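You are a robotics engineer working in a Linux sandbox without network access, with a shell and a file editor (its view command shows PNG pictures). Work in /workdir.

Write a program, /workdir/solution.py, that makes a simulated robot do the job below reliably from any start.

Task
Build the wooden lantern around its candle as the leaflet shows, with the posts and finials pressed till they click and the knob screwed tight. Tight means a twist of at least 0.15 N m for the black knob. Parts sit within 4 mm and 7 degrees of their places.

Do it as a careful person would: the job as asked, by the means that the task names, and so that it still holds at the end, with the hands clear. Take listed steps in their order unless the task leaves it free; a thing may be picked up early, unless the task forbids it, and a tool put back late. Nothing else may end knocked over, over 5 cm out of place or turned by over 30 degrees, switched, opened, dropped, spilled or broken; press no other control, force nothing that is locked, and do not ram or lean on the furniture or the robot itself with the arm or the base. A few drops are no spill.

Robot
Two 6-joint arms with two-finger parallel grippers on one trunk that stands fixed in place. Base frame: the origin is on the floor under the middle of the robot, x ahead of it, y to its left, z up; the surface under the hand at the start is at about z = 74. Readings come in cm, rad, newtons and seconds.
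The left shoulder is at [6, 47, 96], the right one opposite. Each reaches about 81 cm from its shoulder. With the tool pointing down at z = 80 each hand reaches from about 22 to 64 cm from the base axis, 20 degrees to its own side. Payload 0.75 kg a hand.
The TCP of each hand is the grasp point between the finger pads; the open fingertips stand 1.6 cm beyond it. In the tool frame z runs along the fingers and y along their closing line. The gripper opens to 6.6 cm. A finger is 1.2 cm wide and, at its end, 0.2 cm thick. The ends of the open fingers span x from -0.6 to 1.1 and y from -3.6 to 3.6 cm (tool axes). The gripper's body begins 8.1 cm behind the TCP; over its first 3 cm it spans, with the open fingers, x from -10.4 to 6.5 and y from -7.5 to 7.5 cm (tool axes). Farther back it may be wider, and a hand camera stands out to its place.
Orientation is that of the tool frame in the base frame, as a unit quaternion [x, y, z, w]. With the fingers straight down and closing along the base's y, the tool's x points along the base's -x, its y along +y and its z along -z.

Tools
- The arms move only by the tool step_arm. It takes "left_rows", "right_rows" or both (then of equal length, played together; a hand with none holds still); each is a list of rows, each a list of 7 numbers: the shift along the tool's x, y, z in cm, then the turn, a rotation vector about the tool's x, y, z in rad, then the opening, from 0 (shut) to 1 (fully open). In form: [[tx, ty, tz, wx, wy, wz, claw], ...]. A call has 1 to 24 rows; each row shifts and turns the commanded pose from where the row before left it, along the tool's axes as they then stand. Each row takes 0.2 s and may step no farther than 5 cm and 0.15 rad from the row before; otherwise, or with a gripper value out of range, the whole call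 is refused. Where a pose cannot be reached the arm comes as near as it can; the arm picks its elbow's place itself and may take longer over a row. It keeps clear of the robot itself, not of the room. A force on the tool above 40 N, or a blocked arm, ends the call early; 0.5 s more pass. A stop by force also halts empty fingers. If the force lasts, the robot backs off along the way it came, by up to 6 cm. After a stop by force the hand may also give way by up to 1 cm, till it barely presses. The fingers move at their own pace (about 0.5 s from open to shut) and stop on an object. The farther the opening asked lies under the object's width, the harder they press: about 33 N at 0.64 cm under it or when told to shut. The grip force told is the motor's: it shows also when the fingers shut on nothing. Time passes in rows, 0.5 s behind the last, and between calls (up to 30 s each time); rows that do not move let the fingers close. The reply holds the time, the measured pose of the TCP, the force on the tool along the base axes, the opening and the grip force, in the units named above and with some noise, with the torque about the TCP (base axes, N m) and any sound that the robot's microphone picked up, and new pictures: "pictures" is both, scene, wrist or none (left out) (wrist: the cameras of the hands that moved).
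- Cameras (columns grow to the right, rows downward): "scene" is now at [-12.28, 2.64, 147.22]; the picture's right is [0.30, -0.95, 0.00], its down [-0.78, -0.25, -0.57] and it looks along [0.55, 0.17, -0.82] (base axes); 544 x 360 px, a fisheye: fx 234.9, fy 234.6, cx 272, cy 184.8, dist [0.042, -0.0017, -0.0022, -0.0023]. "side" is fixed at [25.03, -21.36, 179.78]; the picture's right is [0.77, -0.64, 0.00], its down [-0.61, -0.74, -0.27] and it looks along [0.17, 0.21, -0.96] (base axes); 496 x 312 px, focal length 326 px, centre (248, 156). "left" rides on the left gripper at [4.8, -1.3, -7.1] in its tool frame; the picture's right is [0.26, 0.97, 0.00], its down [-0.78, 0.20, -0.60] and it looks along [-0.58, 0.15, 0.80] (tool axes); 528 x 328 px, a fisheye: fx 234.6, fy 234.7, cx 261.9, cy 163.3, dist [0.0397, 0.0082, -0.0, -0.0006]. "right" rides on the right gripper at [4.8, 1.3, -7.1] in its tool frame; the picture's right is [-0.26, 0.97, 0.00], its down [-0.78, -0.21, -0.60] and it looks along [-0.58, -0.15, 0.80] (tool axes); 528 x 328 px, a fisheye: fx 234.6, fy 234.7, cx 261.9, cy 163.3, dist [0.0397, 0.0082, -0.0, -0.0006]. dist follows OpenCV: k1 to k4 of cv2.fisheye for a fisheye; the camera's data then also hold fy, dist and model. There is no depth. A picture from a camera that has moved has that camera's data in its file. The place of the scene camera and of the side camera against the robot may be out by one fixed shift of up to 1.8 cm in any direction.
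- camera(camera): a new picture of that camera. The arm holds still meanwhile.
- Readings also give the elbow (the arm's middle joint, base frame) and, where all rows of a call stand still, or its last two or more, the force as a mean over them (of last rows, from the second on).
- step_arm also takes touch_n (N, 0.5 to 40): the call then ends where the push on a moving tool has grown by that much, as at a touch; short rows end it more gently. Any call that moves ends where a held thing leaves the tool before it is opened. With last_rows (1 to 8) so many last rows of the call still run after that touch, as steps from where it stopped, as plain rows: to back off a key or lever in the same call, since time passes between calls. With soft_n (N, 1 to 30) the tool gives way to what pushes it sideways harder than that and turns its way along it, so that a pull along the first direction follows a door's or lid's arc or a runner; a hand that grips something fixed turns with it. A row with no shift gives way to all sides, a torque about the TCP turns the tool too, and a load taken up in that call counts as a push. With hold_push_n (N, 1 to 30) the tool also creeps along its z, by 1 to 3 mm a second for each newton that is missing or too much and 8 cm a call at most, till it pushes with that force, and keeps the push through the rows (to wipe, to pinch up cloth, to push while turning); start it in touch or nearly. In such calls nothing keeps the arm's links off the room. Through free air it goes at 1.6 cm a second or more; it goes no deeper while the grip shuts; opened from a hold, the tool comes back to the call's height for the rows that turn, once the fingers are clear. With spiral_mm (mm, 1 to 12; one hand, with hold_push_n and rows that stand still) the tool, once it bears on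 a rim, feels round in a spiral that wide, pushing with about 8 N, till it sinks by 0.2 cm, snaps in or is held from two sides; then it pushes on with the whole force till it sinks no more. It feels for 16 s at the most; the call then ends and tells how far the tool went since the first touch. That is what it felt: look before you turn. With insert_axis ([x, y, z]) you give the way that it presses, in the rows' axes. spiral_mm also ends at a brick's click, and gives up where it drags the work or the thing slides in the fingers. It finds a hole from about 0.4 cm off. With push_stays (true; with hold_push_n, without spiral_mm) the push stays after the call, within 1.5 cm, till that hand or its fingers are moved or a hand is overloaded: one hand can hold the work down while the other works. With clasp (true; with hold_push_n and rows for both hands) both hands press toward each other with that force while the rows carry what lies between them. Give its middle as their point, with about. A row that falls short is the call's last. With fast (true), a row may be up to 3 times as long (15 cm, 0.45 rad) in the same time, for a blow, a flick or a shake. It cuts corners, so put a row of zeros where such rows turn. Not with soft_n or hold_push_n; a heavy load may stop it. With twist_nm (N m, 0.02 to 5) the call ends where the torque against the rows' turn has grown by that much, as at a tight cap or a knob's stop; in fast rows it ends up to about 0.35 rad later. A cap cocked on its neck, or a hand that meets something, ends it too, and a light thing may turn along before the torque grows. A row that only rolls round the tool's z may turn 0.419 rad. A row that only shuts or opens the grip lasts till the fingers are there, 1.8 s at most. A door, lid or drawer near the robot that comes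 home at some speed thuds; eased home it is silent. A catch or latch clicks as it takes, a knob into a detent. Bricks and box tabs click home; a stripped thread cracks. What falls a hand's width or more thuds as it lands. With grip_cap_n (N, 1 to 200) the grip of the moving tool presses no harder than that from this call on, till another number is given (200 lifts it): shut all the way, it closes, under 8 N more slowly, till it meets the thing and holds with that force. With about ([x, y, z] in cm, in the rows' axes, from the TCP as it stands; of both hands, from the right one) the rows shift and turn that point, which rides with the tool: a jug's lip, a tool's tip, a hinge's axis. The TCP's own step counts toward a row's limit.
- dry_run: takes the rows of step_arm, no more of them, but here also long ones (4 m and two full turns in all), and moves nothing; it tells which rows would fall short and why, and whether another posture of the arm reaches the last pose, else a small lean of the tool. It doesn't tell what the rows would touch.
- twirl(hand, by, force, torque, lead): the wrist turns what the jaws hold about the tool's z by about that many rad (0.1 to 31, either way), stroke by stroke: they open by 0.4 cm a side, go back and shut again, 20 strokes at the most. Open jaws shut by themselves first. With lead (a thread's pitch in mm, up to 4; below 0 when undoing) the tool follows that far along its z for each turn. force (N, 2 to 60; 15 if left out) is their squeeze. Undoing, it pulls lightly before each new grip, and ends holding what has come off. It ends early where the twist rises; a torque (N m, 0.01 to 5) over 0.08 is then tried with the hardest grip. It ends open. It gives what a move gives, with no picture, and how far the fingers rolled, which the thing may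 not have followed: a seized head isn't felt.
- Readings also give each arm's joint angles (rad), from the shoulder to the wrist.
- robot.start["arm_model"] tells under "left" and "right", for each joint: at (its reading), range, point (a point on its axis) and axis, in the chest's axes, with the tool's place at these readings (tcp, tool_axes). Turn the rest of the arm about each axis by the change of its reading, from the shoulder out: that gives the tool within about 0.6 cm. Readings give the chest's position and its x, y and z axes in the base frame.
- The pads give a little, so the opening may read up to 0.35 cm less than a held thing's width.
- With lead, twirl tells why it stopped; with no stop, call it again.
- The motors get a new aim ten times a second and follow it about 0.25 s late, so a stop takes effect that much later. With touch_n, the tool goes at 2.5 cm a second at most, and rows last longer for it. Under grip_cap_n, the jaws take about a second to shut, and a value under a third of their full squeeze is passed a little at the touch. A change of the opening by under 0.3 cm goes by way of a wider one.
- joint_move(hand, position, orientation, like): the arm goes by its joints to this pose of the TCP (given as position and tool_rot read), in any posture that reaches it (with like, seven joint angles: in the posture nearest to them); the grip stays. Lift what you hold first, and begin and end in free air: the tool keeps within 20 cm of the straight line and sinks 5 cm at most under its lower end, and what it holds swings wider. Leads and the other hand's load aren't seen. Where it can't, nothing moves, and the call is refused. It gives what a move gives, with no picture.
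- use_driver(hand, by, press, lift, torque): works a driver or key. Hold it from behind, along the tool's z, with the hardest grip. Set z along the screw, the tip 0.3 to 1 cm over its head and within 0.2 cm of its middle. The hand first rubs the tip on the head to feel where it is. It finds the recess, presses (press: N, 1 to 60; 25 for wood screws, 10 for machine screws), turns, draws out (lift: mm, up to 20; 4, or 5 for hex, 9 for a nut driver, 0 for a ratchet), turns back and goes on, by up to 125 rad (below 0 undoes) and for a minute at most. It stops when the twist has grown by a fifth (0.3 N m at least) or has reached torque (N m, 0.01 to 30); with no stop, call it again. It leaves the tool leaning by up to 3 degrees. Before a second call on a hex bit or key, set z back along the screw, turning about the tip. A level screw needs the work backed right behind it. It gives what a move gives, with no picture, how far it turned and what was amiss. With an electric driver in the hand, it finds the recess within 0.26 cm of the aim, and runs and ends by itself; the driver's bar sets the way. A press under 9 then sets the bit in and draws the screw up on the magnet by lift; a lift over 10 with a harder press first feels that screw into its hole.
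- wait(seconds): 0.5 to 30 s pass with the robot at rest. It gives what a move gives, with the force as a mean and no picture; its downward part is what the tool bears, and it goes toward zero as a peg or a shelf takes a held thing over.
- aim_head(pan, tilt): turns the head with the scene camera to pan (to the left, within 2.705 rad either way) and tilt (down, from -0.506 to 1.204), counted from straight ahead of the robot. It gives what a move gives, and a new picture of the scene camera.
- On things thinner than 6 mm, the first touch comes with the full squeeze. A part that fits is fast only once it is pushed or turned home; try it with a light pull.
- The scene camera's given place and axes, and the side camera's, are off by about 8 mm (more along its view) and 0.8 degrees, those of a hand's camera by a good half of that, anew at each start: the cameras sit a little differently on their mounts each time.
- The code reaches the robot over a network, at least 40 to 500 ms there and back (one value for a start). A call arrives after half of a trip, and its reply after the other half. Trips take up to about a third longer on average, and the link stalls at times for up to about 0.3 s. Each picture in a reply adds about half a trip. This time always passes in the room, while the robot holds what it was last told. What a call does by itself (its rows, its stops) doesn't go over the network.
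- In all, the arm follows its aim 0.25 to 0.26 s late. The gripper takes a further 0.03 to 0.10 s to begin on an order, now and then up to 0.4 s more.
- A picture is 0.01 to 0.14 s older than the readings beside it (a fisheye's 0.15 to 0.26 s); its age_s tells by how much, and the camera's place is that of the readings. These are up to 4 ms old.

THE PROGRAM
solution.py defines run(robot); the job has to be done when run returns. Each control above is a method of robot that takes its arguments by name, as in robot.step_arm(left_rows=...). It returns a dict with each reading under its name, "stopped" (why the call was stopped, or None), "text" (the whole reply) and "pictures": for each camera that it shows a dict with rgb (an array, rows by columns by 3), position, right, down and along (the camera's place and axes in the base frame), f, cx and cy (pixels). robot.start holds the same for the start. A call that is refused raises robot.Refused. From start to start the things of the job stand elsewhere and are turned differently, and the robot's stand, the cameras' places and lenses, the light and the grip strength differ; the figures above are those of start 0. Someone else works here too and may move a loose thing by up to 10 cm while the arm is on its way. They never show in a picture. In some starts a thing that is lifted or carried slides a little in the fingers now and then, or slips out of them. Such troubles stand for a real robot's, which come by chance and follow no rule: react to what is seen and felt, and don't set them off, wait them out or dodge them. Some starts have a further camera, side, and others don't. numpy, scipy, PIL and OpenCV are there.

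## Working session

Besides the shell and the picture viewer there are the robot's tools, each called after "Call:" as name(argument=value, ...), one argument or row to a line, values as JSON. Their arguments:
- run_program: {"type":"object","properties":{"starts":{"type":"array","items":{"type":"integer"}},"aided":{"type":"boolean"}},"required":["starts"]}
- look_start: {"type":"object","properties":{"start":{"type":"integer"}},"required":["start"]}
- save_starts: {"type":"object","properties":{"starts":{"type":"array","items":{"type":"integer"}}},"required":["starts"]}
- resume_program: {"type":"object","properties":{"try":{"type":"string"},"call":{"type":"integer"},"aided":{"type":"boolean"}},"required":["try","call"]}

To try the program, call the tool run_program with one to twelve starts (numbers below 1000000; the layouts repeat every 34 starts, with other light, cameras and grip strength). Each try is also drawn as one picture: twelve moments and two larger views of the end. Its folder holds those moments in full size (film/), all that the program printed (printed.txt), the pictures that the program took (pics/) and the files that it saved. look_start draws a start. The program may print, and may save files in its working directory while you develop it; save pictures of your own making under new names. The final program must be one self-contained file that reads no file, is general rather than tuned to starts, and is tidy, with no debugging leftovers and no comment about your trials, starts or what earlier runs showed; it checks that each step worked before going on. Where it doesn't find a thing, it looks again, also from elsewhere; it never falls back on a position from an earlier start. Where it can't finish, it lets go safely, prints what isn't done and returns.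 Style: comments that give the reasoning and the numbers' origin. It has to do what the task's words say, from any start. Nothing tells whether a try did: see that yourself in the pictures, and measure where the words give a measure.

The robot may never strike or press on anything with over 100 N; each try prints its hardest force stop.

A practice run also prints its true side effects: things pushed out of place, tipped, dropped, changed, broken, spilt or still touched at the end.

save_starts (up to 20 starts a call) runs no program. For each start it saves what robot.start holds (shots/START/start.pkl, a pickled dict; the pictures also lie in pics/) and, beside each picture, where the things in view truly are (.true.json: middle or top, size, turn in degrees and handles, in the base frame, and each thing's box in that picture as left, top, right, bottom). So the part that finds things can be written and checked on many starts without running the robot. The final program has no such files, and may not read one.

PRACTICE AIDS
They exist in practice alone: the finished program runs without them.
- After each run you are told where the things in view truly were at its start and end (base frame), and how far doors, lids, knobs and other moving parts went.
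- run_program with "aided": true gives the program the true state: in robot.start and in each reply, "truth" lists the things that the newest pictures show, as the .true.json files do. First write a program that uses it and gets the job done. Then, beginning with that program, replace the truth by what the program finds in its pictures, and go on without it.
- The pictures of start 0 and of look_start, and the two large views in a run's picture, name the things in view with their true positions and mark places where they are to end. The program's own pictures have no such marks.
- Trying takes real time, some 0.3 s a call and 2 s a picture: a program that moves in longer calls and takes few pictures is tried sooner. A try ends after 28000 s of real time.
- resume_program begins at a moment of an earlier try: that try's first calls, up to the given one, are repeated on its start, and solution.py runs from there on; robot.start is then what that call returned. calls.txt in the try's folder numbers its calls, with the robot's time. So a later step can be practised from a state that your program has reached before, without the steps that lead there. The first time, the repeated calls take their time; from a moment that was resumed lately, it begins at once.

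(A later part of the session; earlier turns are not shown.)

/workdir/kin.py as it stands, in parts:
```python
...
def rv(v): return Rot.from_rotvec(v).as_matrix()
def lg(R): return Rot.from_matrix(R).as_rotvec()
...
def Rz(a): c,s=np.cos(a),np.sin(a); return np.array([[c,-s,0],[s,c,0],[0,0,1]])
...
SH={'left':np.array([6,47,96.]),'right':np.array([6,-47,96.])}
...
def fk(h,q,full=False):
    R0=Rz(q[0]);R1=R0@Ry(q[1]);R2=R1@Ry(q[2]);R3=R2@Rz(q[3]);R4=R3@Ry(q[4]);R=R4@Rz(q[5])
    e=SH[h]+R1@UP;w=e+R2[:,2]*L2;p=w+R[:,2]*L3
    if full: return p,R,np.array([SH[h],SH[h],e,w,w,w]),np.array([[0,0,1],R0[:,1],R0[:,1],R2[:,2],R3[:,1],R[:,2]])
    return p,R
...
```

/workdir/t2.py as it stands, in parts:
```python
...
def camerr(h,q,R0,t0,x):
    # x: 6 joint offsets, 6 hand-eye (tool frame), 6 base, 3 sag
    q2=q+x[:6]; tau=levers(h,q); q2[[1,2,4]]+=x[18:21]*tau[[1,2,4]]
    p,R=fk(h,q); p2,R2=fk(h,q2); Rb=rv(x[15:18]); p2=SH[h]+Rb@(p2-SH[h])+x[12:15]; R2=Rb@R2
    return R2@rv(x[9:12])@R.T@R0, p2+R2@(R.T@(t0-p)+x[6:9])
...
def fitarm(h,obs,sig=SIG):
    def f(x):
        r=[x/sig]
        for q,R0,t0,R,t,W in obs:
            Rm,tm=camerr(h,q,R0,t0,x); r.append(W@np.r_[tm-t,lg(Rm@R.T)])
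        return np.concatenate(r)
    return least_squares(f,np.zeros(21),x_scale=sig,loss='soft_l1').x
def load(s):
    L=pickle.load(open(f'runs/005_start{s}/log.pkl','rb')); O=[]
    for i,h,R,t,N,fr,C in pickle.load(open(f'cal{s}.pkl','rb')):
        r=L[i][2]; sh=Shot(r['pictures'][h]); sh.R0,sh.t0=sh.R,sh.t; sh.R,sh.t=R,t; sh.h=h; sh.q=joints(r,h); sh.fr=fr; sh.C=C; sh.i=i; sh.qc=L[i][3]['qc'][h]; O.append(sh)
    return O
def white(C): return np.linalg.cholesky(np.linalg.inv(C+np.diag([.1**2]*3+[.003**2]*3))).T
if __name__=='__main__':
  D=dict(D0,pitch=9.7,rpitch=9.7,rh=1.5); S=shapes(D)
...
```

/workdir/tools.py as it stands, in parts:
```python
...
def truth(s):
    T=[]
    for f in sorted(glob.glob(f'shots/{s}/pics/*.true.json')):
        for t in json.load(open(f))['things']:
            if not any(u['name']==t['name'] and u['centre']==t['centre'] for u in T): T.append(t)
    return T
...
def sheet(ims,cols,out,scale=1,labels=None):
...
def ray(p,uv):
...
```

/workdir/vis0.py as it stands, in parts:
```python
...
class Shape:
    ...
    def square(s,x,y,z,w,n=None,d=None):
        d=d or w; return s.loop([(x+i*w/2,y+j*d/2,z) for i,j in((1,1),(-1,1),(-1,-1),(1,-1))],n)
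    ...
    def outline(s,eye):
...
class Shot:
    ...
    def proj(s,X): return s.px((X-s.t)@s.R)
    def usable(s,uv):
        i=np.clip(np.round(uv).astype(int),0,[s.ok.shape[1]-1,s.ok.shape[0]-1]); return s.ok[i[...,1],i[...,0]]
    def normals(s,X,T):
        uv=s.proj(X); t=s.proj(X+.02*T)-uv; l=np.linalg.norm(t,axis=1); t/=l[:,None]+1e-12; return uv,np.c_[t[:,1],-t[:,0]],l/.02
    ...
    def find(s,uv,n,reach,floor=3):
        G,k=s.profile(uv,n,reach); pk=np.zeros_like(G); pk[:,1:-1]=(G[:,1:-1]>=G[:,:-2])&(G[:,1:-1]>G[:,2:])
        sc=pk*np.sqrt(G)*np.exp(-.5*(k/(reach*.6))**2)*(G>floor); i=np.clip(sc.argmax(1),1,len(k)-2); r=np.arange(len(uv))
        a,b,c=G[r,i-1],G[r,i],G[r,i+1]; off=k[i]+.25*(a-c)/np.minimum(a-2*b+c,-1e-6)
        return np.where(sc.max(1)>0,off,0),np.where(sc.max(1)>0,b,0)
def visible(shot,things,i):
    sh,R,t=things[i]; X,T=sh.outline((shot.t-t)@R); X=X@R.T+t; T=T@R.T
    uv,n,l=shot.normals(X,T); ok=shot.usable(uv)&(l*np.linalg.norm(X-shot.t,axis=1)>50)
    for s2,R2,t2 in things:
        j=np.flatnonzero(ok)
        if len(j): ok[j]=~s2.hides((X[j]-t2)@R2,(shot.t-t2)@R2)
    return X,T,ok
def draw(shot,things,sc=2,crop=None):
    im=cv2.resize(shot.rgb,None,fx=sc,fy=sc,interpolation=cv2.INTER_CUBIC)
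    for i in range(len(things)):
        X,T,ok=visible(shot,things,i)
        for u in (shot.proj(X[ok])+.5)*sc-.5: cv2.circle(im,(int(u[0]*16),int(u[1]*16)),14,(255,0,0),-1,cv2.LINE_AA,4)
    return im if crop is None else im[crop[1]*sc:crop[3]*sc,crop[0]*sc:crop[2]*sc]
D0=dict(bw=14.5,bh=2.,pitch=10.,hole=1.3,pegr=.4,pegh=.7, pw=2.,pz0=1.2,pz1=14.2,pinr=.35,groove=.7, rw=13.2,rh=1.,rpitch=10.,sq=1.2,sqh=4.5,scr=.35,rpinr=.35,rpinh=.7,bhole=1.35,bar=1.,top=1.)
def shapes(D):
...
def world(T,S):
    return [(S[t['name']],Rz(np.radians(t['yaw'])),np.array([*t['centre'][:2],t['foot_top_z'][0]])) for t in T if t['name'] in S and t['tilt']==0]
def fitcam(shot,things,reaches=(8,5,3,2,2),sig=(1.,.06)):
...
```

```bash
cd /workdir; cat > t3.py <<'E'
from t2 import *
import json
def bundle(sets,D,free,shapes,reaches=(3,2,1.5),cams=True,intr=True):
    # sets: list of (shots, things[(name,R,t)])
    for reach in reaches:
        S=shapes(D); S2={k:shapes(dict(D,**{k:D[k]+1e-3})) for k in free}
        nd=len(free); off=nd; idx=[]
        for O,Wd in sets: idx.append((off,off+6,off+6+4*len(Wd))); off+=6+4*len(Wd)+6*len(O)
        H=np.zeros((off,off));b=np.zeros(off); res={}
        for (O,Wd),(ii,io,ic) in zip(sets,idx):
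            W=[(S[n],R,t) for n,R,t in Wd]
            for k,o in enumerate(O):
                for j,(name,R,t) in enumerate(Wd):
                    if np.linalg.norm(t-o.t)>45: continue
                    X,T,ok=visible(o,W,j)
                    if ok.sum()<4: continue
                    X,T=X[ok],T[ok]; uv,n,_=o.normals(X,T); r,g=o.find(uv,n,reach); w=(g>4)/(1+(r/(reach*.25))**2)**2/.5**2
                    res.setdefault(name,[]).extend(r[g>4])
                    G=np.stack([((o.proj(X+1e-3*e)-uv)*n).sum(1)/1e-3 for e in np.eye(3)],1)
                    Jd=np.stack([(((S2[f][name].outline((o.t-t)@R)[0][ok]@R.T+t)-X)*G).sum(1)/1e-3 for f in free],1)
                    J=np.c_[Jd,((uv-[o.p['cx'],o.p['cy']])*n).sum(1),n,G,np.cross(X-t,G)[:,2],-G,-np.cross(X-o.t,G)]
                    I=np.r_[np.arange(nd),ii+3*(o.h=='right')+np.arange(3),io+4*j+np.arange(4),ic+6*k+np.arange(6)]
                    H[np.ix_(I,I)]+=J.T@(J*w[:,None]); b[I]+=J.T@(w*r)
            for a in range(6): H[ii+a,ii+a]+=([1e4,.3,.3][a%3] if intr else 1e14)
            for a in range(4*len(Wd)): H[io+a,io+a]+=[.02,.02,.003,.004][a%4]**-2
            for a in range(6*len(O)): H[ic+a,ic+a]+=([.5,.02][a%6//3] if cams else 1e-6)**-2
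        H[np.arange(nd),np.arange(nd)]+=10
        d=np.linalg.solve(H,b); sd=np.sqrt(np.diag(np.linalg.inv(H)))
        for a,f in enumerate(free): D[f]+=d[a]
        for (O,Wd),(ii,io,ic) in zip(sets,idx):
            for j,(name,R,t) in enumerate(Wd): e=d[io+4*j:]; Wd[j]=(name,Rz(e[3])@R,t+e[:3])
            for k,o in enumerate(O):
                e=d[ic+6*k:]; o.t=o.t+e[:3]; o.R=rv(e[3:6])@o.R; I=ic+6*k+np.arange(6); o.C=np.linalg.inv(H[np.ix_(I,I)])
                e=d[ii+3*(o.h=='right'):]; o.p=dict(o.p,f=o.p['f']*(1+e[0]),fy=o.p['fy']*(1+e[0]),cx=o.p['cx']+e[1],cy=o.p['cy']+e[2])
            if intr: print('intr',d[ii:ii+6]*[100,1,1,100,1,1])
    print({f:(round(float(D[f]),3),round(float(sd[a]),3)) for a,f in enumerate(free)})
    print({k:round(float(np.median(np.abs(v))),2) for k,v in res.items()})
def named(s,S): return [(t['name'],Rz(np.radians(t['yaw'])),np.array([*t['centre'][:2],t['foot_top_z'][0]])) for t in truth(s) if t['name'] in S and t['tilt']==0]
if __name__=='__main__':
    D=dict(D0,pitch=9.7,rpitch=9.7,rh=1.5); S=shapes(D)
    sets=[(load(s),named(s,S)) for s in (21,32)]
    bundle(sets,D,[k for k in D if k not in('groove','top','bar','pz0')],shapes,(4,3,2,2,1.5))
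    pickle.dump((D,[([(o.i,o.h,o.R,o.t,0,o.fr,o.C) for o in O],W) for O,W in sets]),open('bundle.pkl','wb'))
    for s,(O,W) in zip((21,32),sets): pickle.dump([(o.i,o.h,o.R,o.t,0,o.fr,o.C) for o in O],open(f'cal{s}.pkl','wb'))
E
export OMP_NUM_THREADS=1 OPENBLAS_NUM_THREADS=1; time python3 t3.py
```

```text
intr [-0.07 -0.7  -0.3  -0.04 -0.67 -0.09]
intr [-0.02 -1.56 -0.48 -0.04 -0.11 -0.41]
intr [-0.04 -0.22 -0.16 -0.01 -0.13 -0.26]
intr [-0.02 -0.78 -0.4  -0.   -0.22 -0.23]
intr [-0.   -0.08 -0.07 -0.02 -0.03 -0.27]
intr [-0.02 -0.4  -0.23 -0.01 -0.17 -0.16]
intr [ 0.   -0.09 -0.08 -0.01 -0.05 -0.17]
intr [-0.01 -0.24 -0.17  0.   -0.13 -0.05]
intr [ 0.01 -0.06 -0.05 -0.01 -0.01 -0.13]
intr [-0.01 -0.15 -0.12 -0.01 -0.08 -0.04]
{'bw': (14.471, 0.004), 'bh': (1.952, 0.006), 'pitch': (9.992, 0.004), 'hole': (1.2, 0.003), 'pegr': (0.332, 0.003), 'pegh': (0.732, 0.007), 'pw': (2.009, 0.002), 'pz1': (14.121, 0.005), 'pinr': (0.324, 0.003), 'rw': (13.284, 0.005), 'rh': (1.459, 0.004), 'rpitch': (9.779, 0.015), 'sq': (1.154, 0.004), 'sqh': (4.708, 0.01), 'scr': (0.387, 0.004), 'rpinr': (0.315, 0.008), 'rpinh': (0.699, 0.01), 'bhole': (1.291, 0.006)}
{'lantern base': 0.17, 'cross panel': 0.22, 'roof plate': 0.15, 'large roof block': 0.21, 'small roof block': 0.25, 'white bead': 0.49, 'corner post': 0.24, 'medium roof block': 0.26, 'candle dish': 0.21, 'battery candle': 0.22}
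real	0m58.474s
user	0m57.734s
sys	0m0.736s
```

```bash
cd /workdir; cat > t4.py <<'E'
from t3 import *
import vis0
D,B=pickle.load(open('bundle.pkl','rb')); S=shapes(D)
ims=[]
for s,(_,Wd) in zip((21,32),B):
    O=load(s); W=[(S[n],R,t) for n,R,t in Wd]
    for o in O: o.p=dict(o.p,cx=o.p['cx']-.5,cy=o.p['cy']-.5); _,o.fr,o.C=fitcam(o,W,(3,2,1.5),(.3,.02))
    pickle.dump([(o.i,o.h,o.R,o.t,0,o.fr,o.C) for o in O],open(f'cal{s}.pkl','wb'))
    for h in SH:
        A=[o for o in O if o.h==h]
        for name,sig in [('full',SIG*2),('joints+he',SIG*np.r_[[2]*12,[1e-3]*9]),('+sag',SIG*np.r_[[2]*12,[1e-3]*6,2,2,2])]:
            x=fitarm(h,[(o.q,o.R0,o.t0,o.R,o.t,white(o.C)) for o in A],sig)
            E=[]
            for o in A:
                R,t=camerr(h,o.q,o.R0,o.t0,x); E.append(np.r_[(o.t-t)*10,np.degrees(lg(o.R@R.T))])
            print(s,h,name,'rms mm/deg',np.sqrt(np.mean(np.square(E),0)))
            print('    dq',np.degrees(x[:6]),'he',x[6:9],np.degrees(x[9:12]),'base',x[12:15],np.degrees(x[15:18]),'sag',np.degrees(x[18:]))
    if s==32:
      for want in ['roof plate','roof plate','corner post','cross panel','candle dish','battery candle','medium roof block','lantern base']:
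        j=[k for k,w in enumerate(Wd) if w[0]==want][0]; c=Wd[j][2]+[0,0,{'roof plate':3,'corner post':13,'cross panel':8,'battery candle':5}.get(want,1)]
        cand=sorted([(np.linalg.norm(o.t-c)/visible(o,W,j)[2].sum()**.8,k) for k,o in enumerate(O) if o.usable(o.proj(c[None]))[0] and visible(o,W,j)[2].sum()>5])
        o=O[cand[1 if len(ims)==1 else 0][1]]; u=o.proj(c[None])[0].astype(int); w=int({'roof plate':8,'cross panel':7,'lantern base':8,'battery candle':6}.get(want,4)*235/np.linalg.norm(o.t-c))
        im=draw(o,W,5,(max(u[0]-w,0),max(u[1]-w,0),u[0]+w,u[1]+w)); ims.append(cv2.resize(im,None,fx=450/max(im.shape),fy=450/max(im.shape),interpolation=cv2.INTER_AREA))
sheet(ims,4,'v/a.png')
E
export OMP_NUM_THREADS=1 OPENBLAS_NUM_THREADS=1; time python3 t4.py
```

```text
21 left full rms mm/deg [0.66 0.83 0.64 0.16 0.12 0.09]
    dq [ 1.2   0.27  0.56 -3.35  3.11  2.7 ] he [ 0.83 -0.12 -1.38] [0.4  0.44 0.65] base [0.91 0.18 0.06] [-0.21 -0.23  0.07] sag [ 0.06 -0.78 -1.14]
21 left joints+he rms mm/deg [1.48 1.75 1.39 0.24 0.18 0.14]
    dq [ 2.09  0.78 -1.29 -3.39  3.59  3.46] he [ 0.73 -0.03 -1.31] [0.51 0.5  0.68] base [ 0. -0.  0.] [-0.  0.  0.] sag [-0. -0. -0.]
21 left +sag rms mm/deg [1.28 1.79 1.06 0.27 0.18 0.12]
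    dq [ 2.09  1.28 -1.48 -3.39  3.52  3.32] he [ 0.74 -0.01 -1.38] [0.5  0.51 0.83] base [0. 0. 0.] [-0.  0.  0.] sag [-0.29  0.25 -2.03]
21 right full rms mm/deg [0.69 0.62 0.74 0.15 0.14 0.08]
    dq [ 0.02  0.53 -0.1  -0.01  0.41  0.96] he [0.28 0.12 0.62] [-0.09  0.16  0.22] base [ 0.12 -0.13  0.21] [0.12 0.   0.  ] sag [-0.04 -0.25 -0.41]
21 right joints+he rms mm/deg [0.81 0.72 0.7  0.16 0.17 0.08]
    dq [-0.18  0.32 -0.4   0.09  0.57  0.77] he [0.27 0.1  0.52] [-0.13  0.19  0.2 ] base [ 0. -0.  0.] [ 0.  0. -0.] sag [-0. -0. -0.]
21 right +sag rms mm/deg [0.8  0.75 0.74 0.16 0.15 0.08]
    dq [-0.18  0.47 -0.3   0.09  0.58  0.78] he [0.27 0.1  0.49] [-0.13  0.18  0.19] base [ 0. -0.  0.] [ 0.  0. -0.] sag [-0.06 -0.18 -0.88]
32 left full rms mm/deg [1.3  1.62 1.26 0.27 0.25 0.24]
    dq [-0.27 -0.67  0.7   1.04 -0.76 -2.27] he [ 0.62 -0.52 -0.13] [ 0.41 -0.26 -0.4 ] base [-0.22 -0.17 -0.21] [ 0.26  0.22 -0.02] sag [ 0.13 -0.99 -2.77]
32 left joints+he rms mm/deg [1.51 1.59 1.4  0.28 0.25 0.25]
    dq [-0.59 -0.24  0.41  1.11 -1.17 -2.29] he [ 0.62 -0.58 -0.05] [ 0.34 -0.24 -0.68] base [-0. -0. -0.] [ 0. -0. -0.] sag [ 0.  0. -0.]
32 left +sag rms mm/deg [1.41 1.64 1.29 0.27 0.24 0.24]
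    dq [-0.58 -0.6   1.32  1.11 -1.03 -2.35] he [ 0.62 -0.58  0.  ] [ 0.34 -0.23 -0.61] base [-0. -0. -0.] [ 0. -0. -0.] sag [ 0.21 -1.32 -1.89]
32 right full rms mm/deg [0.59 0.45 0.46 0.09 0.15 0.06]
    dq [-0.54 -0.04  0.71  2.25  0.71 -1.96] he [-0.48  0.19  0.86] [ 0.05  0.14 -0.72] base [ 0.36 -0.36  0.11] [ 0.4   0.13 -0.03] sag [ 0.08 -1.04 -0.88]
32 right joints+he rms mm/deg [1.39 1.15 0.66 0.17 0.23 0.11]
    dq [-1.2  -0.09 -0.17  2.65  0.85 -2.61] he [-0.49  0.15  0.83] [-0.05  0.19 -0.77] base [ 0. -0. -0.] [ 0.  0. -0.] sag [-0. -0.  0.]
32 right +sag rms mm/deg [1.28 1.24 0.68 0.19 0.21 0.11]
    dq [-1.19  0.13 -0.25  2.65  0.83 -2.62] he [-0.49  0.15  0.79] [-0.06  0.18 -0.75] base [ 0. -0.  0.] [ 0.  0. -0.] sag [-0.09  0.05  0.24]
real	1m33.033s
user	1m32.535s
sys	0m0.488s
```

View /workdir/v/a.png

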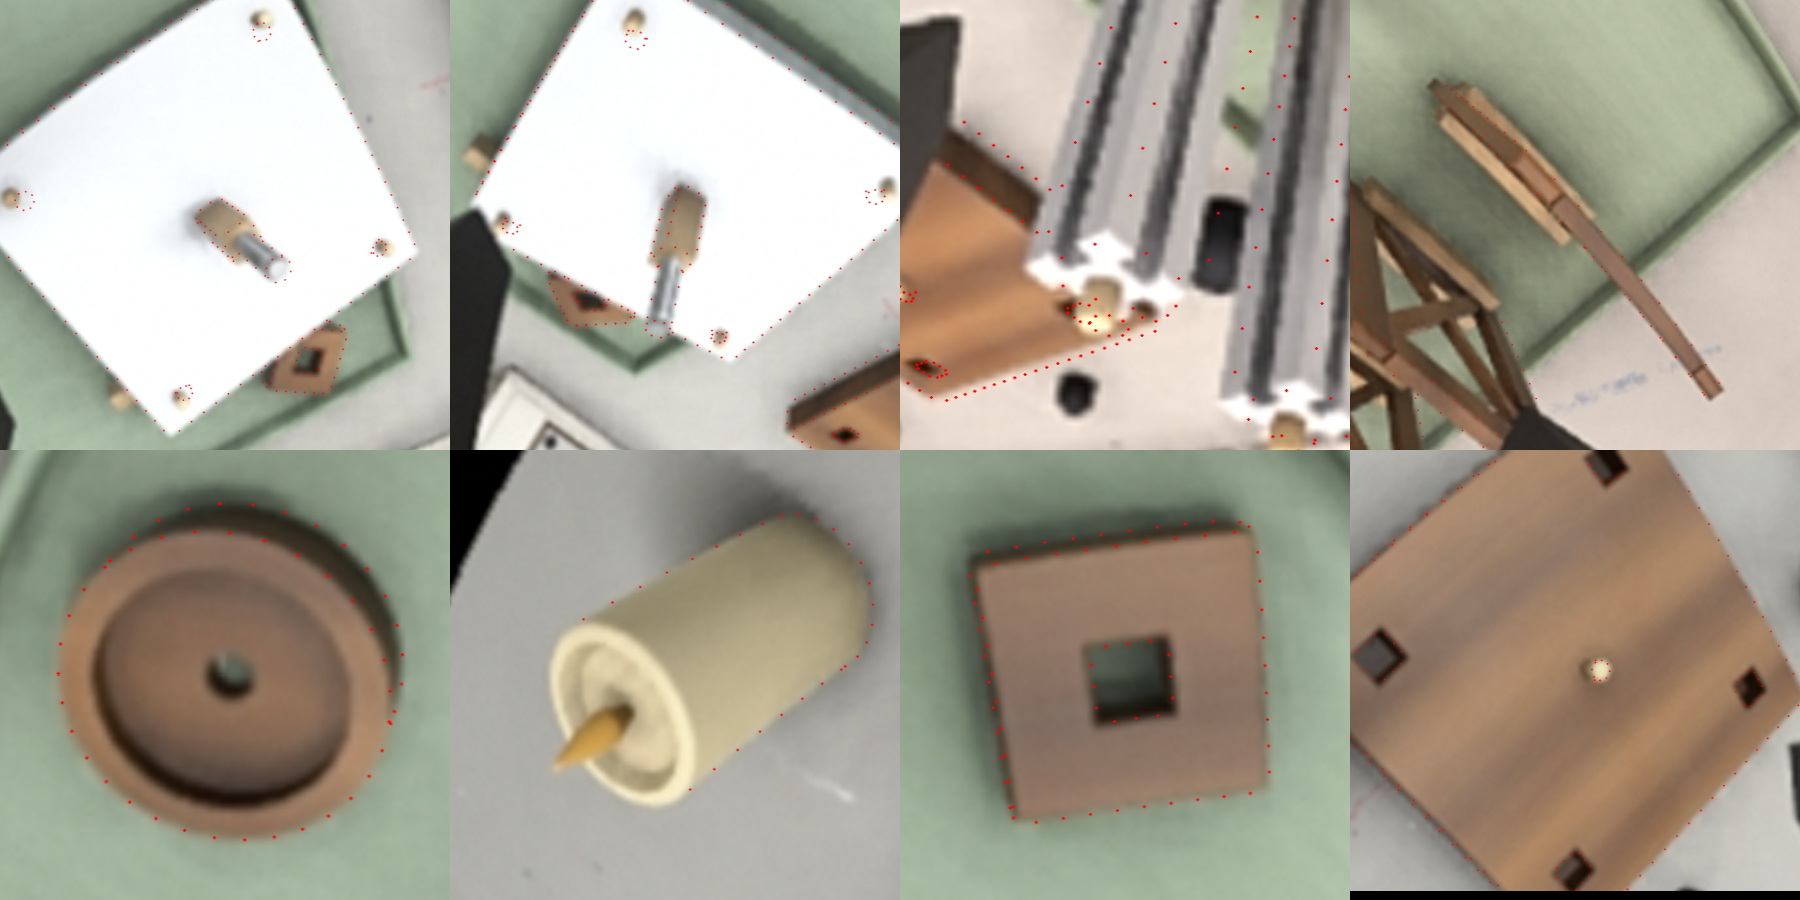

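```bash
cd /workdir
cat > t5.py <<'E'
from t3 import *
from PIL import Image
D,B=pickle.load(open('bundle.pkl','rb'))
def shots(s):
    O=load(s)
    for o in O: o.p=dict(o.p,cx=o.p['cx']-.5,cy=o.p['cy']-.5)
    return O
def rect(o,org,U,V,ur,vr,ppc):
    u,v=np.meshgrid(np.arange(ur[0]*ppc,ur[1]*ppc)/ppc,np.arange(vr[1]*ppc,vr[0]*ppc,-1)/ppc)
    m=o.proj(org+u[...,None]*U+v[...,None]*V).astype(np.float32); return cv2.remap(o.rgb,m[...,0],m[...,1],cv2.INTER_CUBIC),o.usable(m)
def grid(im,ur,vr,ppc,step):
    im=im.copy()
    for a in np.arange(np.ceil(ur[0]/step)*step,ur[1],step):
        x=int(round((a-ur[0])*ppc)); im[::6,x]=(255,0,0); cv2.putText(im,'%g'%a,(x+2,10),0,.35,(0,0,255))
    for a in np.arange(np.floor(vr[1]/step)*step,vr[0],-step):
        y=int(round((vr[1]-a)*ppc)); im[y,::6]=(255,0,0); cv2.putText(im,'%g'%a,(1,y-2),0,.35,(0,0,255))
    return im
def frame(s):
    W=B[0 if s==21 else 1][1]; P=np.array([t for n,R,t in W if n=='corner post']); c=P.mean(0); d=P[-1]-P[0]; return c,Rz(np.arctan2(d[1],d[0])),W
if __name__=='__main__':
  ims=[]
  for s in (21,32):
    O=shots(s); c,R,W=frame(s); print([(n,((t-c)@R).round(2)) for n,_,t in W if n in('corner post','cross panel')])
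    ur,vr=(-30,32),(-85,35)
    A=[rect(o,np.r_[c[:2],74.5],R[:,0],R[:,1],ur,vr,12) for o in O]
    I=np.array([a for a,m in A]); M=np.array([m for a,m in A]); out=np.zeros(I.shape[1:],np.uint8)
    for y in range(0,I.shape[1],120):
        b=np.ma.masked_array(I[:,y:y+120],np.repeat(~M[:,y:y+120,:,None],3,3)); out[y:y+120]=np.ma.median(b,0).filled(0)
    ims.append(grid(out,ur,vr,12,5))
  sheet(ims,2,'v/a.png')
E
export OMP_NUM_THREADS=1 OPENBLAS_NUM_THREADS=1; time python3 t5.py
```

```text
[('cross panel', array([-7.8 , 13.02, -0.  ])), ('cross panel', array([-2.57, 13.02, -0.01])), ('cross panel', array([ 2.64, 13.03, -0.  ])), ('cross panel', array([ 7.82, 13.04, -0.  ])), ('corner post', array([-7.81,  0.  ,  0.01])), ('corner post', array([-2.59,  0.  ,  0.  ])), ('corner post', array([ 2.6 , -0.01, -0.  ])), ('corner post', array([ 7.81,  0.  , -0.  ]))]
[('cross panel', array([-7.8 , 13.02,  0.  ])), ('cross panel', array([-2.6 , 13.02, -0.  ])), ('cross panel', array([ 2.61, 13.01, -0.  ])), ('cross panel', array([ 7.81, 13.02, -0.  ])), ('corner post', array([-7.8,  0. , -0. ])), ('corner post', array([-2.6, -0. , -0. ])), ('corner post', array([ 2.6,  0. , -0. ])), ('corner post', array([7.8, 0. , 0. ]))]
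real	0m58.778s
user	0m53.511s
sys	0m7.076s
```

View /workdir/v/a.png

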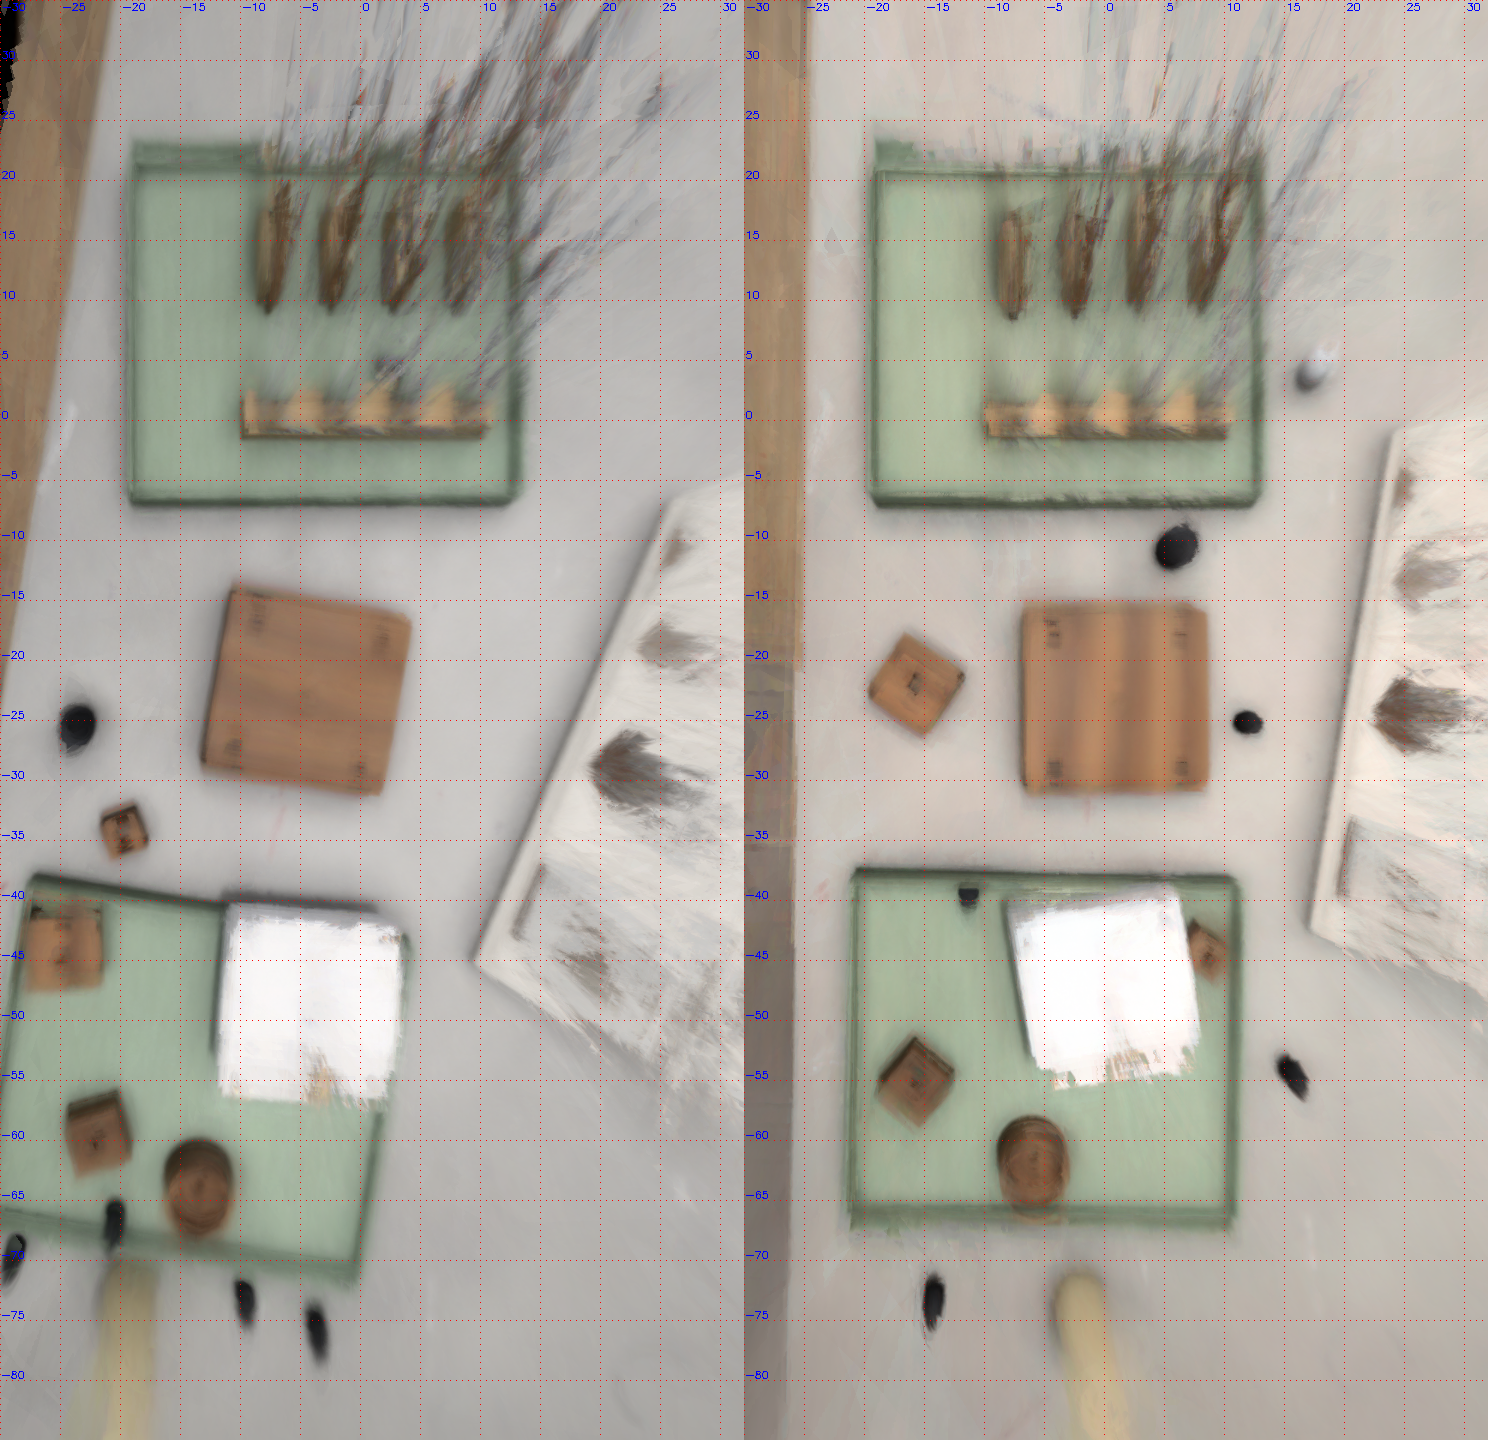

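```bash
cd /workdir; cat > t6.py <<'E'
from t5 import *
L0=pickle.load(open('runs/005_start0/log.pkl','rb'))
def crop(a,x,y,w): return cv2.resize(a[max(y-w,0):y+w,max(x-w,0):x+w],(360,360),interpolation=cv2.INTER_CUBIC)
ims=[]
g=lambda i,h:L0[i][2]['pictures'][h]['rgb']
ims+=[crop(g(34,'right'),290,143,35),crop(g(29,'left'),262,150,45),crop(g(27,'left'),285,165,50),crop(g(30,'right'),270,85,35)]
f=lambda n:np.array(Image.open(f'runs/003_start0/pics/{n}.png'))[...,:3]
ims+=[crop(f('040_left'),85,62,26),crop(f('044_left'),53,65,22),crop(f('044_left'),267,195,24),crop(f('013_right'),178,110,45)[::-1,::-1],crop(g(43,'left'),205,218,40)[::-1,::-1],crop(f('037_left'),275,100,70)]
O=shots(21); c,R,W=frame(21)
# tray corner and panel face, rectified
P=[t for n,_,t in W if n=='cross panel'][0]
A=sorted(O,key=lambda o:((o.t-P-[0,0,6])@R[:,0])/np.linalg.norm(o.t-P-[0,0,6])**2+(1-rect(o,P,R[:,1],np.array([0,0,1]),(-5,5),(0,13),2)[1].mean()))
for o in A[:2]: ims.append(grid(rect(o,P-R[:,0]*.25,R[:,1],np.array([0,0,1]),(-7,7),(-.5,13.5),26)[0],(-7,7),(-.5,13.5),26,2))
K=np.r_[c[:2],74]+R@[-19.3,-7,1]
A=sorted([o for o in O if o.usable(o.proj(K[None]))[0]],key=lambda o:np.linalg.norm(o.t-K))
for o in A[:3]: u=o.proj(K[None])[0].astype(int); ims.append(crop(o.rgb,u[0],u[1],30))
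sheet(ims,5,'v/a.png')
E
export OMP_NUM_THREADS=1 OPENBLAS_NUM_THREADS=1; time python3 t6.py
```

```text
real	0m3.662s
user	0m3.357s
sys	0m0.297s
```

View /workdir/v/a.png

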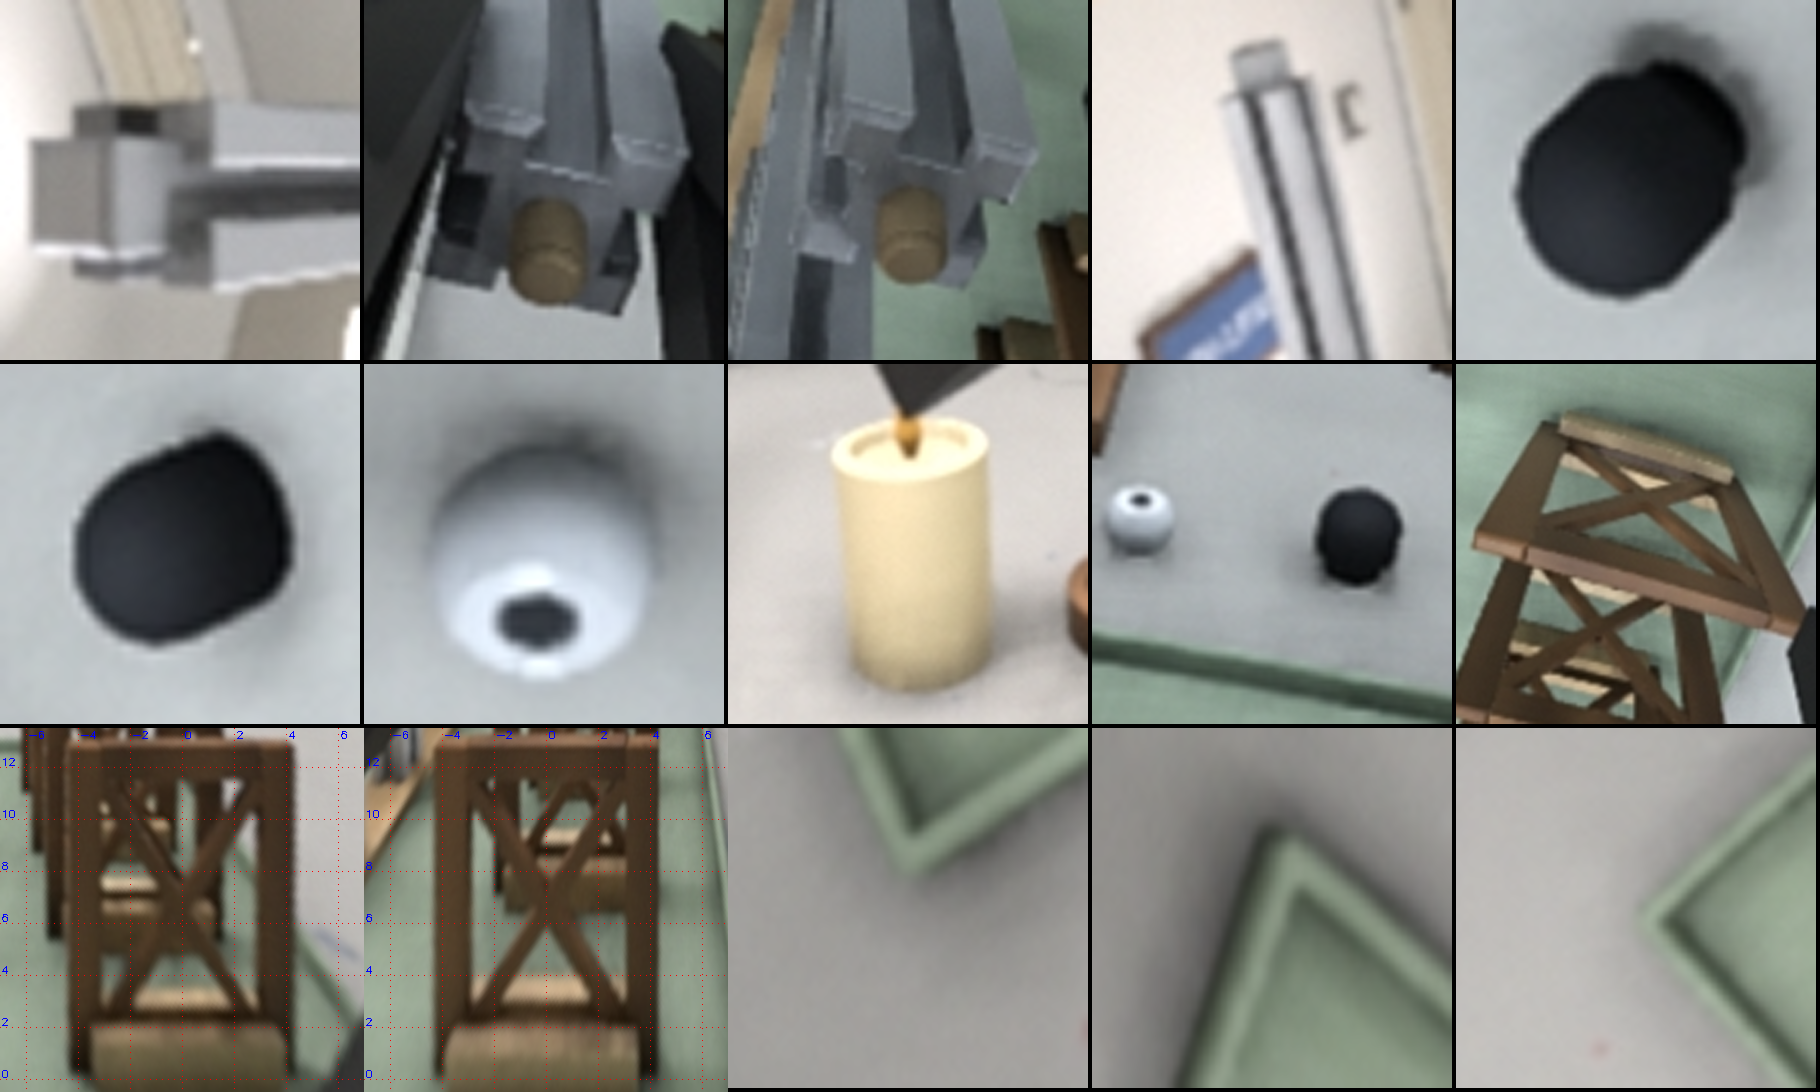

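```bash
cd /workdir
cat > t7.py <<'E'
from t5 import *
L=pickle.load(open('runs/005_start32/log.pkl','rb'))
F=[r for n,k,r,x in L if x and x['tag']=='finger' and 'right' in r['pictures']]
ims=[]
for r in (F[4],F[0]):
    a=r['pictures']['right']['rgb'].astype(float); a=(np.clip(a/110,0,1)**.6*255).astype(np.uint8)[60:]
    a=cv2.resize(a,None,fx=3,fy=3,interpolation=cv2.INTER_CUBIC)
    for x in range(0,528,50): a[::8,x*3+1]=(255,0,0); cv2.putText(a,str(x),(x*3+3,12),0,.45,(0,0,255))
    for y in range(100,328,50): a[(y-60)*3+1,::8]=(255,0,0); cv2.putText(a,str(y),(1,(y-60)*3-2),0,.45,(0,0,255))
    ims.append(a); print(r['right_finger_gap'])
sheet(ims,1,'v/a.png')
E
python3 t7.py
```

```text
6.6
3.29
```

View /workdir/v/a.png

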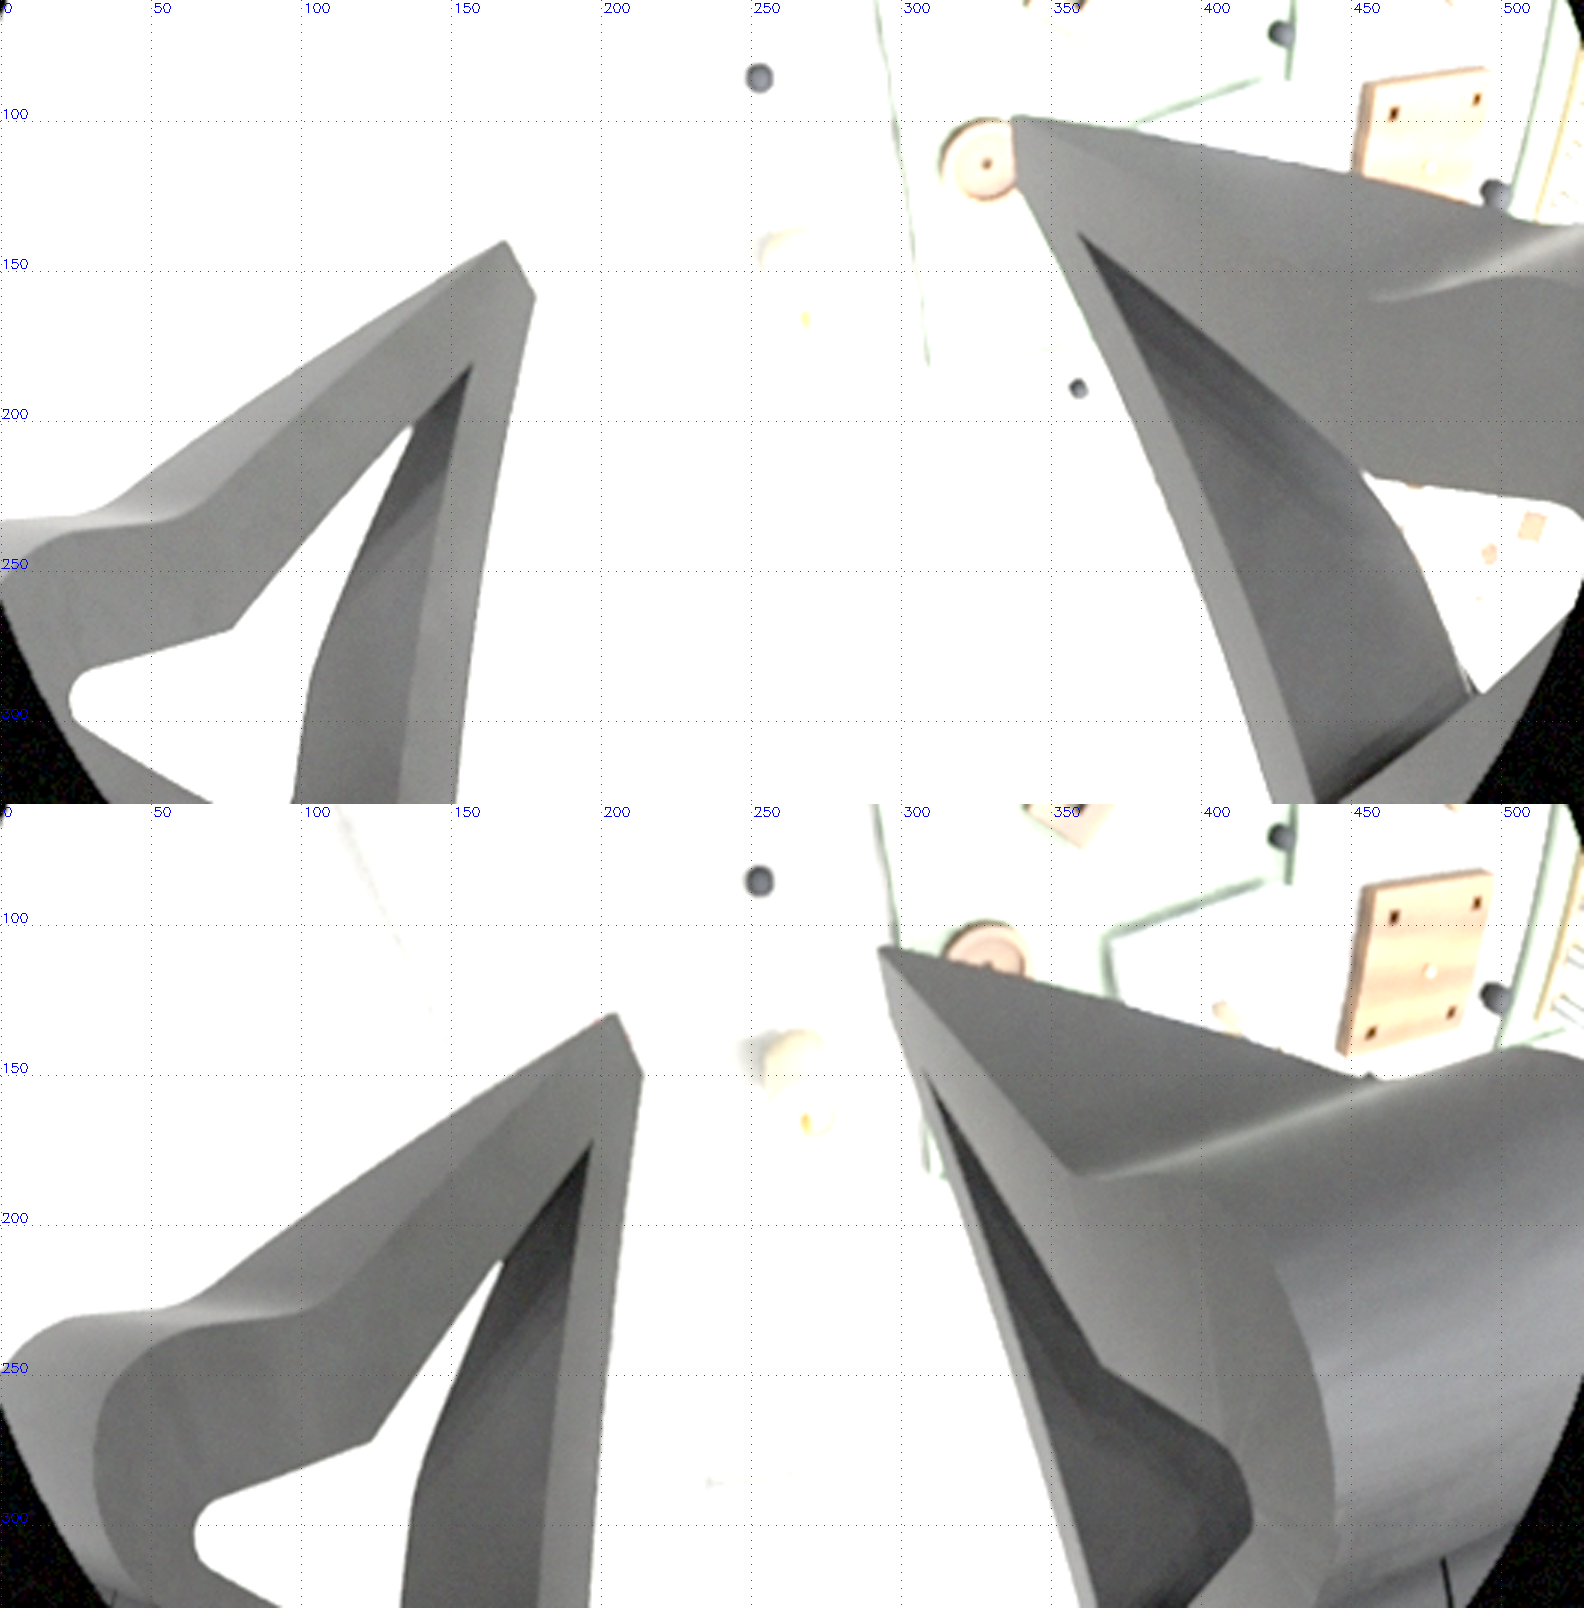

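```bash
cd /workdir; cat > t8.py <<'E'
from t5 import *
from tools import ray
O=[o for o in shots(32) if o.h=='right']
x=fitarm('right',[(o.q,o.R0,o.t0,o.R,o.t,white(o.C)) for o in O],SIG*2)
Rs=[];ts=[]
for o in O: p,R=fk('right',o.q); Rs.append(R.T@o.R0); ts.append(R.T@(o.t0-p))
Rc=Rot.from_matrix(np.array(Rs)).mean().as_matrix(); tc=np.mean(ts,0); print('nominal',tc,np.std(ts,0),Rc.T.round(4))
Rc=rv(x[9:12])@Rc; tc=tc+x[6:9]
p=dict(O[0].p,right=Rc[:,0],down=Rc[:,1],along=Rc[:,2],position=tc)
def T(name,obs):
    A=np.zeros((3,3));b=np.zeros(3)
    for (u,v),sg,g in obs:
        d=ray(p,[u/3-.33,(v%804)/3+60-.33])[0]*[1,sg,1]; o=tc*[1,sg,1]-[0,g/2,0]; M=np.eye(3)-np.outer(d,d); A+=M;b+=M@o
    print(name,np.linalg.solve(A,b))
def P(name,u,v,sg,g):
    d=ray(p,[u/3-.33,(v%804)/3+60-.33])[0]; print(name,'on face',tc+d*(sg*g/2-tc[1])/d[1])
T('A',[((506,240),-1,6.6),((1011,115),1,6.6),((615,1013),-1,3.29),((877,946),1,3.29)])
T('B',[((536,297),-1,6.6),((1016,180),1,6.6),((644,1075),-1,3.29),((888,1012),1,3.29)])
T('win',[((472,362),-1,6.6),((1076,230),1,6.6),((595,1138),-1,3.29),((922,1068),1,3.29)])
T('winknee',[((231,629),-1,6.6),((1370,476),1,6.6),((372,1440),-1,3.29),((1102,1365),1,3.29)])
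T('C',[((178,517),-1,6.6),((1375,302),1,6.6),((315,1305),-1,3.29),((1072,1180),1,3.29)])
T('Couter',[((110,505),-1,6.6),((200,1305),-1,3.29),((1385,1082),1,3.29)])
P('root',456,800,-1,6.6);P('root',1272,800,1,6.6);P('root',588,1605,-1,3.29);P('mid',488,520,-1,6.6)
for u,v in [(200,1330),(130,1375),(96,1450),(105,1540),(135,1600)]: P('bump',u,v,-1,3.29)
for u,v in [(200,1420),(196,1530),(270,1600)]: P('winbump',u,v,-1,3.29)
E
export OMP_NUM_THREADS=1 OPENBLAS_NUM_THREADS=1; python3 t8.py
```

```text
nominal [ 4.81  1.27 -7.07] [0.02 0.03 0.03] [[-0.26  0.97 -0.  ]
 [-0.78 -0.21 -0.6 ]
 [-0.58 -0.15  0.8 ]]
A [0.79 0.08 1.69]
B [-0.16  0.05  1.67]
win [ 0.14  0.24 -0.08]
winknee [ 0.96  0.7  -4.3 ]
C [ 1.94  0.62 -3.89]
Couter [ 1.56  2.95 -3.36]
root on face [-1.64 -3.3  -4.72]
root on face [-0.48  3.3  -5.53]
root on face [-1.27 -1.65 -4.73]
mid on face [-0.89 -3.3  -1.77]
bump on face [ 2.81 -1.65 -4.84]
bump on face [ 2.99 -1.65 -5.23]
bump on face [ 2.95 -1.65 -5.57]
bump on face [ 2.74 -1.65 -5.86]
bump on face [ 2.5  -1.65 -6.01]
winbump on face [ 2.58 -1.65 -5.17]
winbump on face [ 2.36 -1.65 -5.61]
winbump on face [ 1.83 -1.65 -5.72]
```

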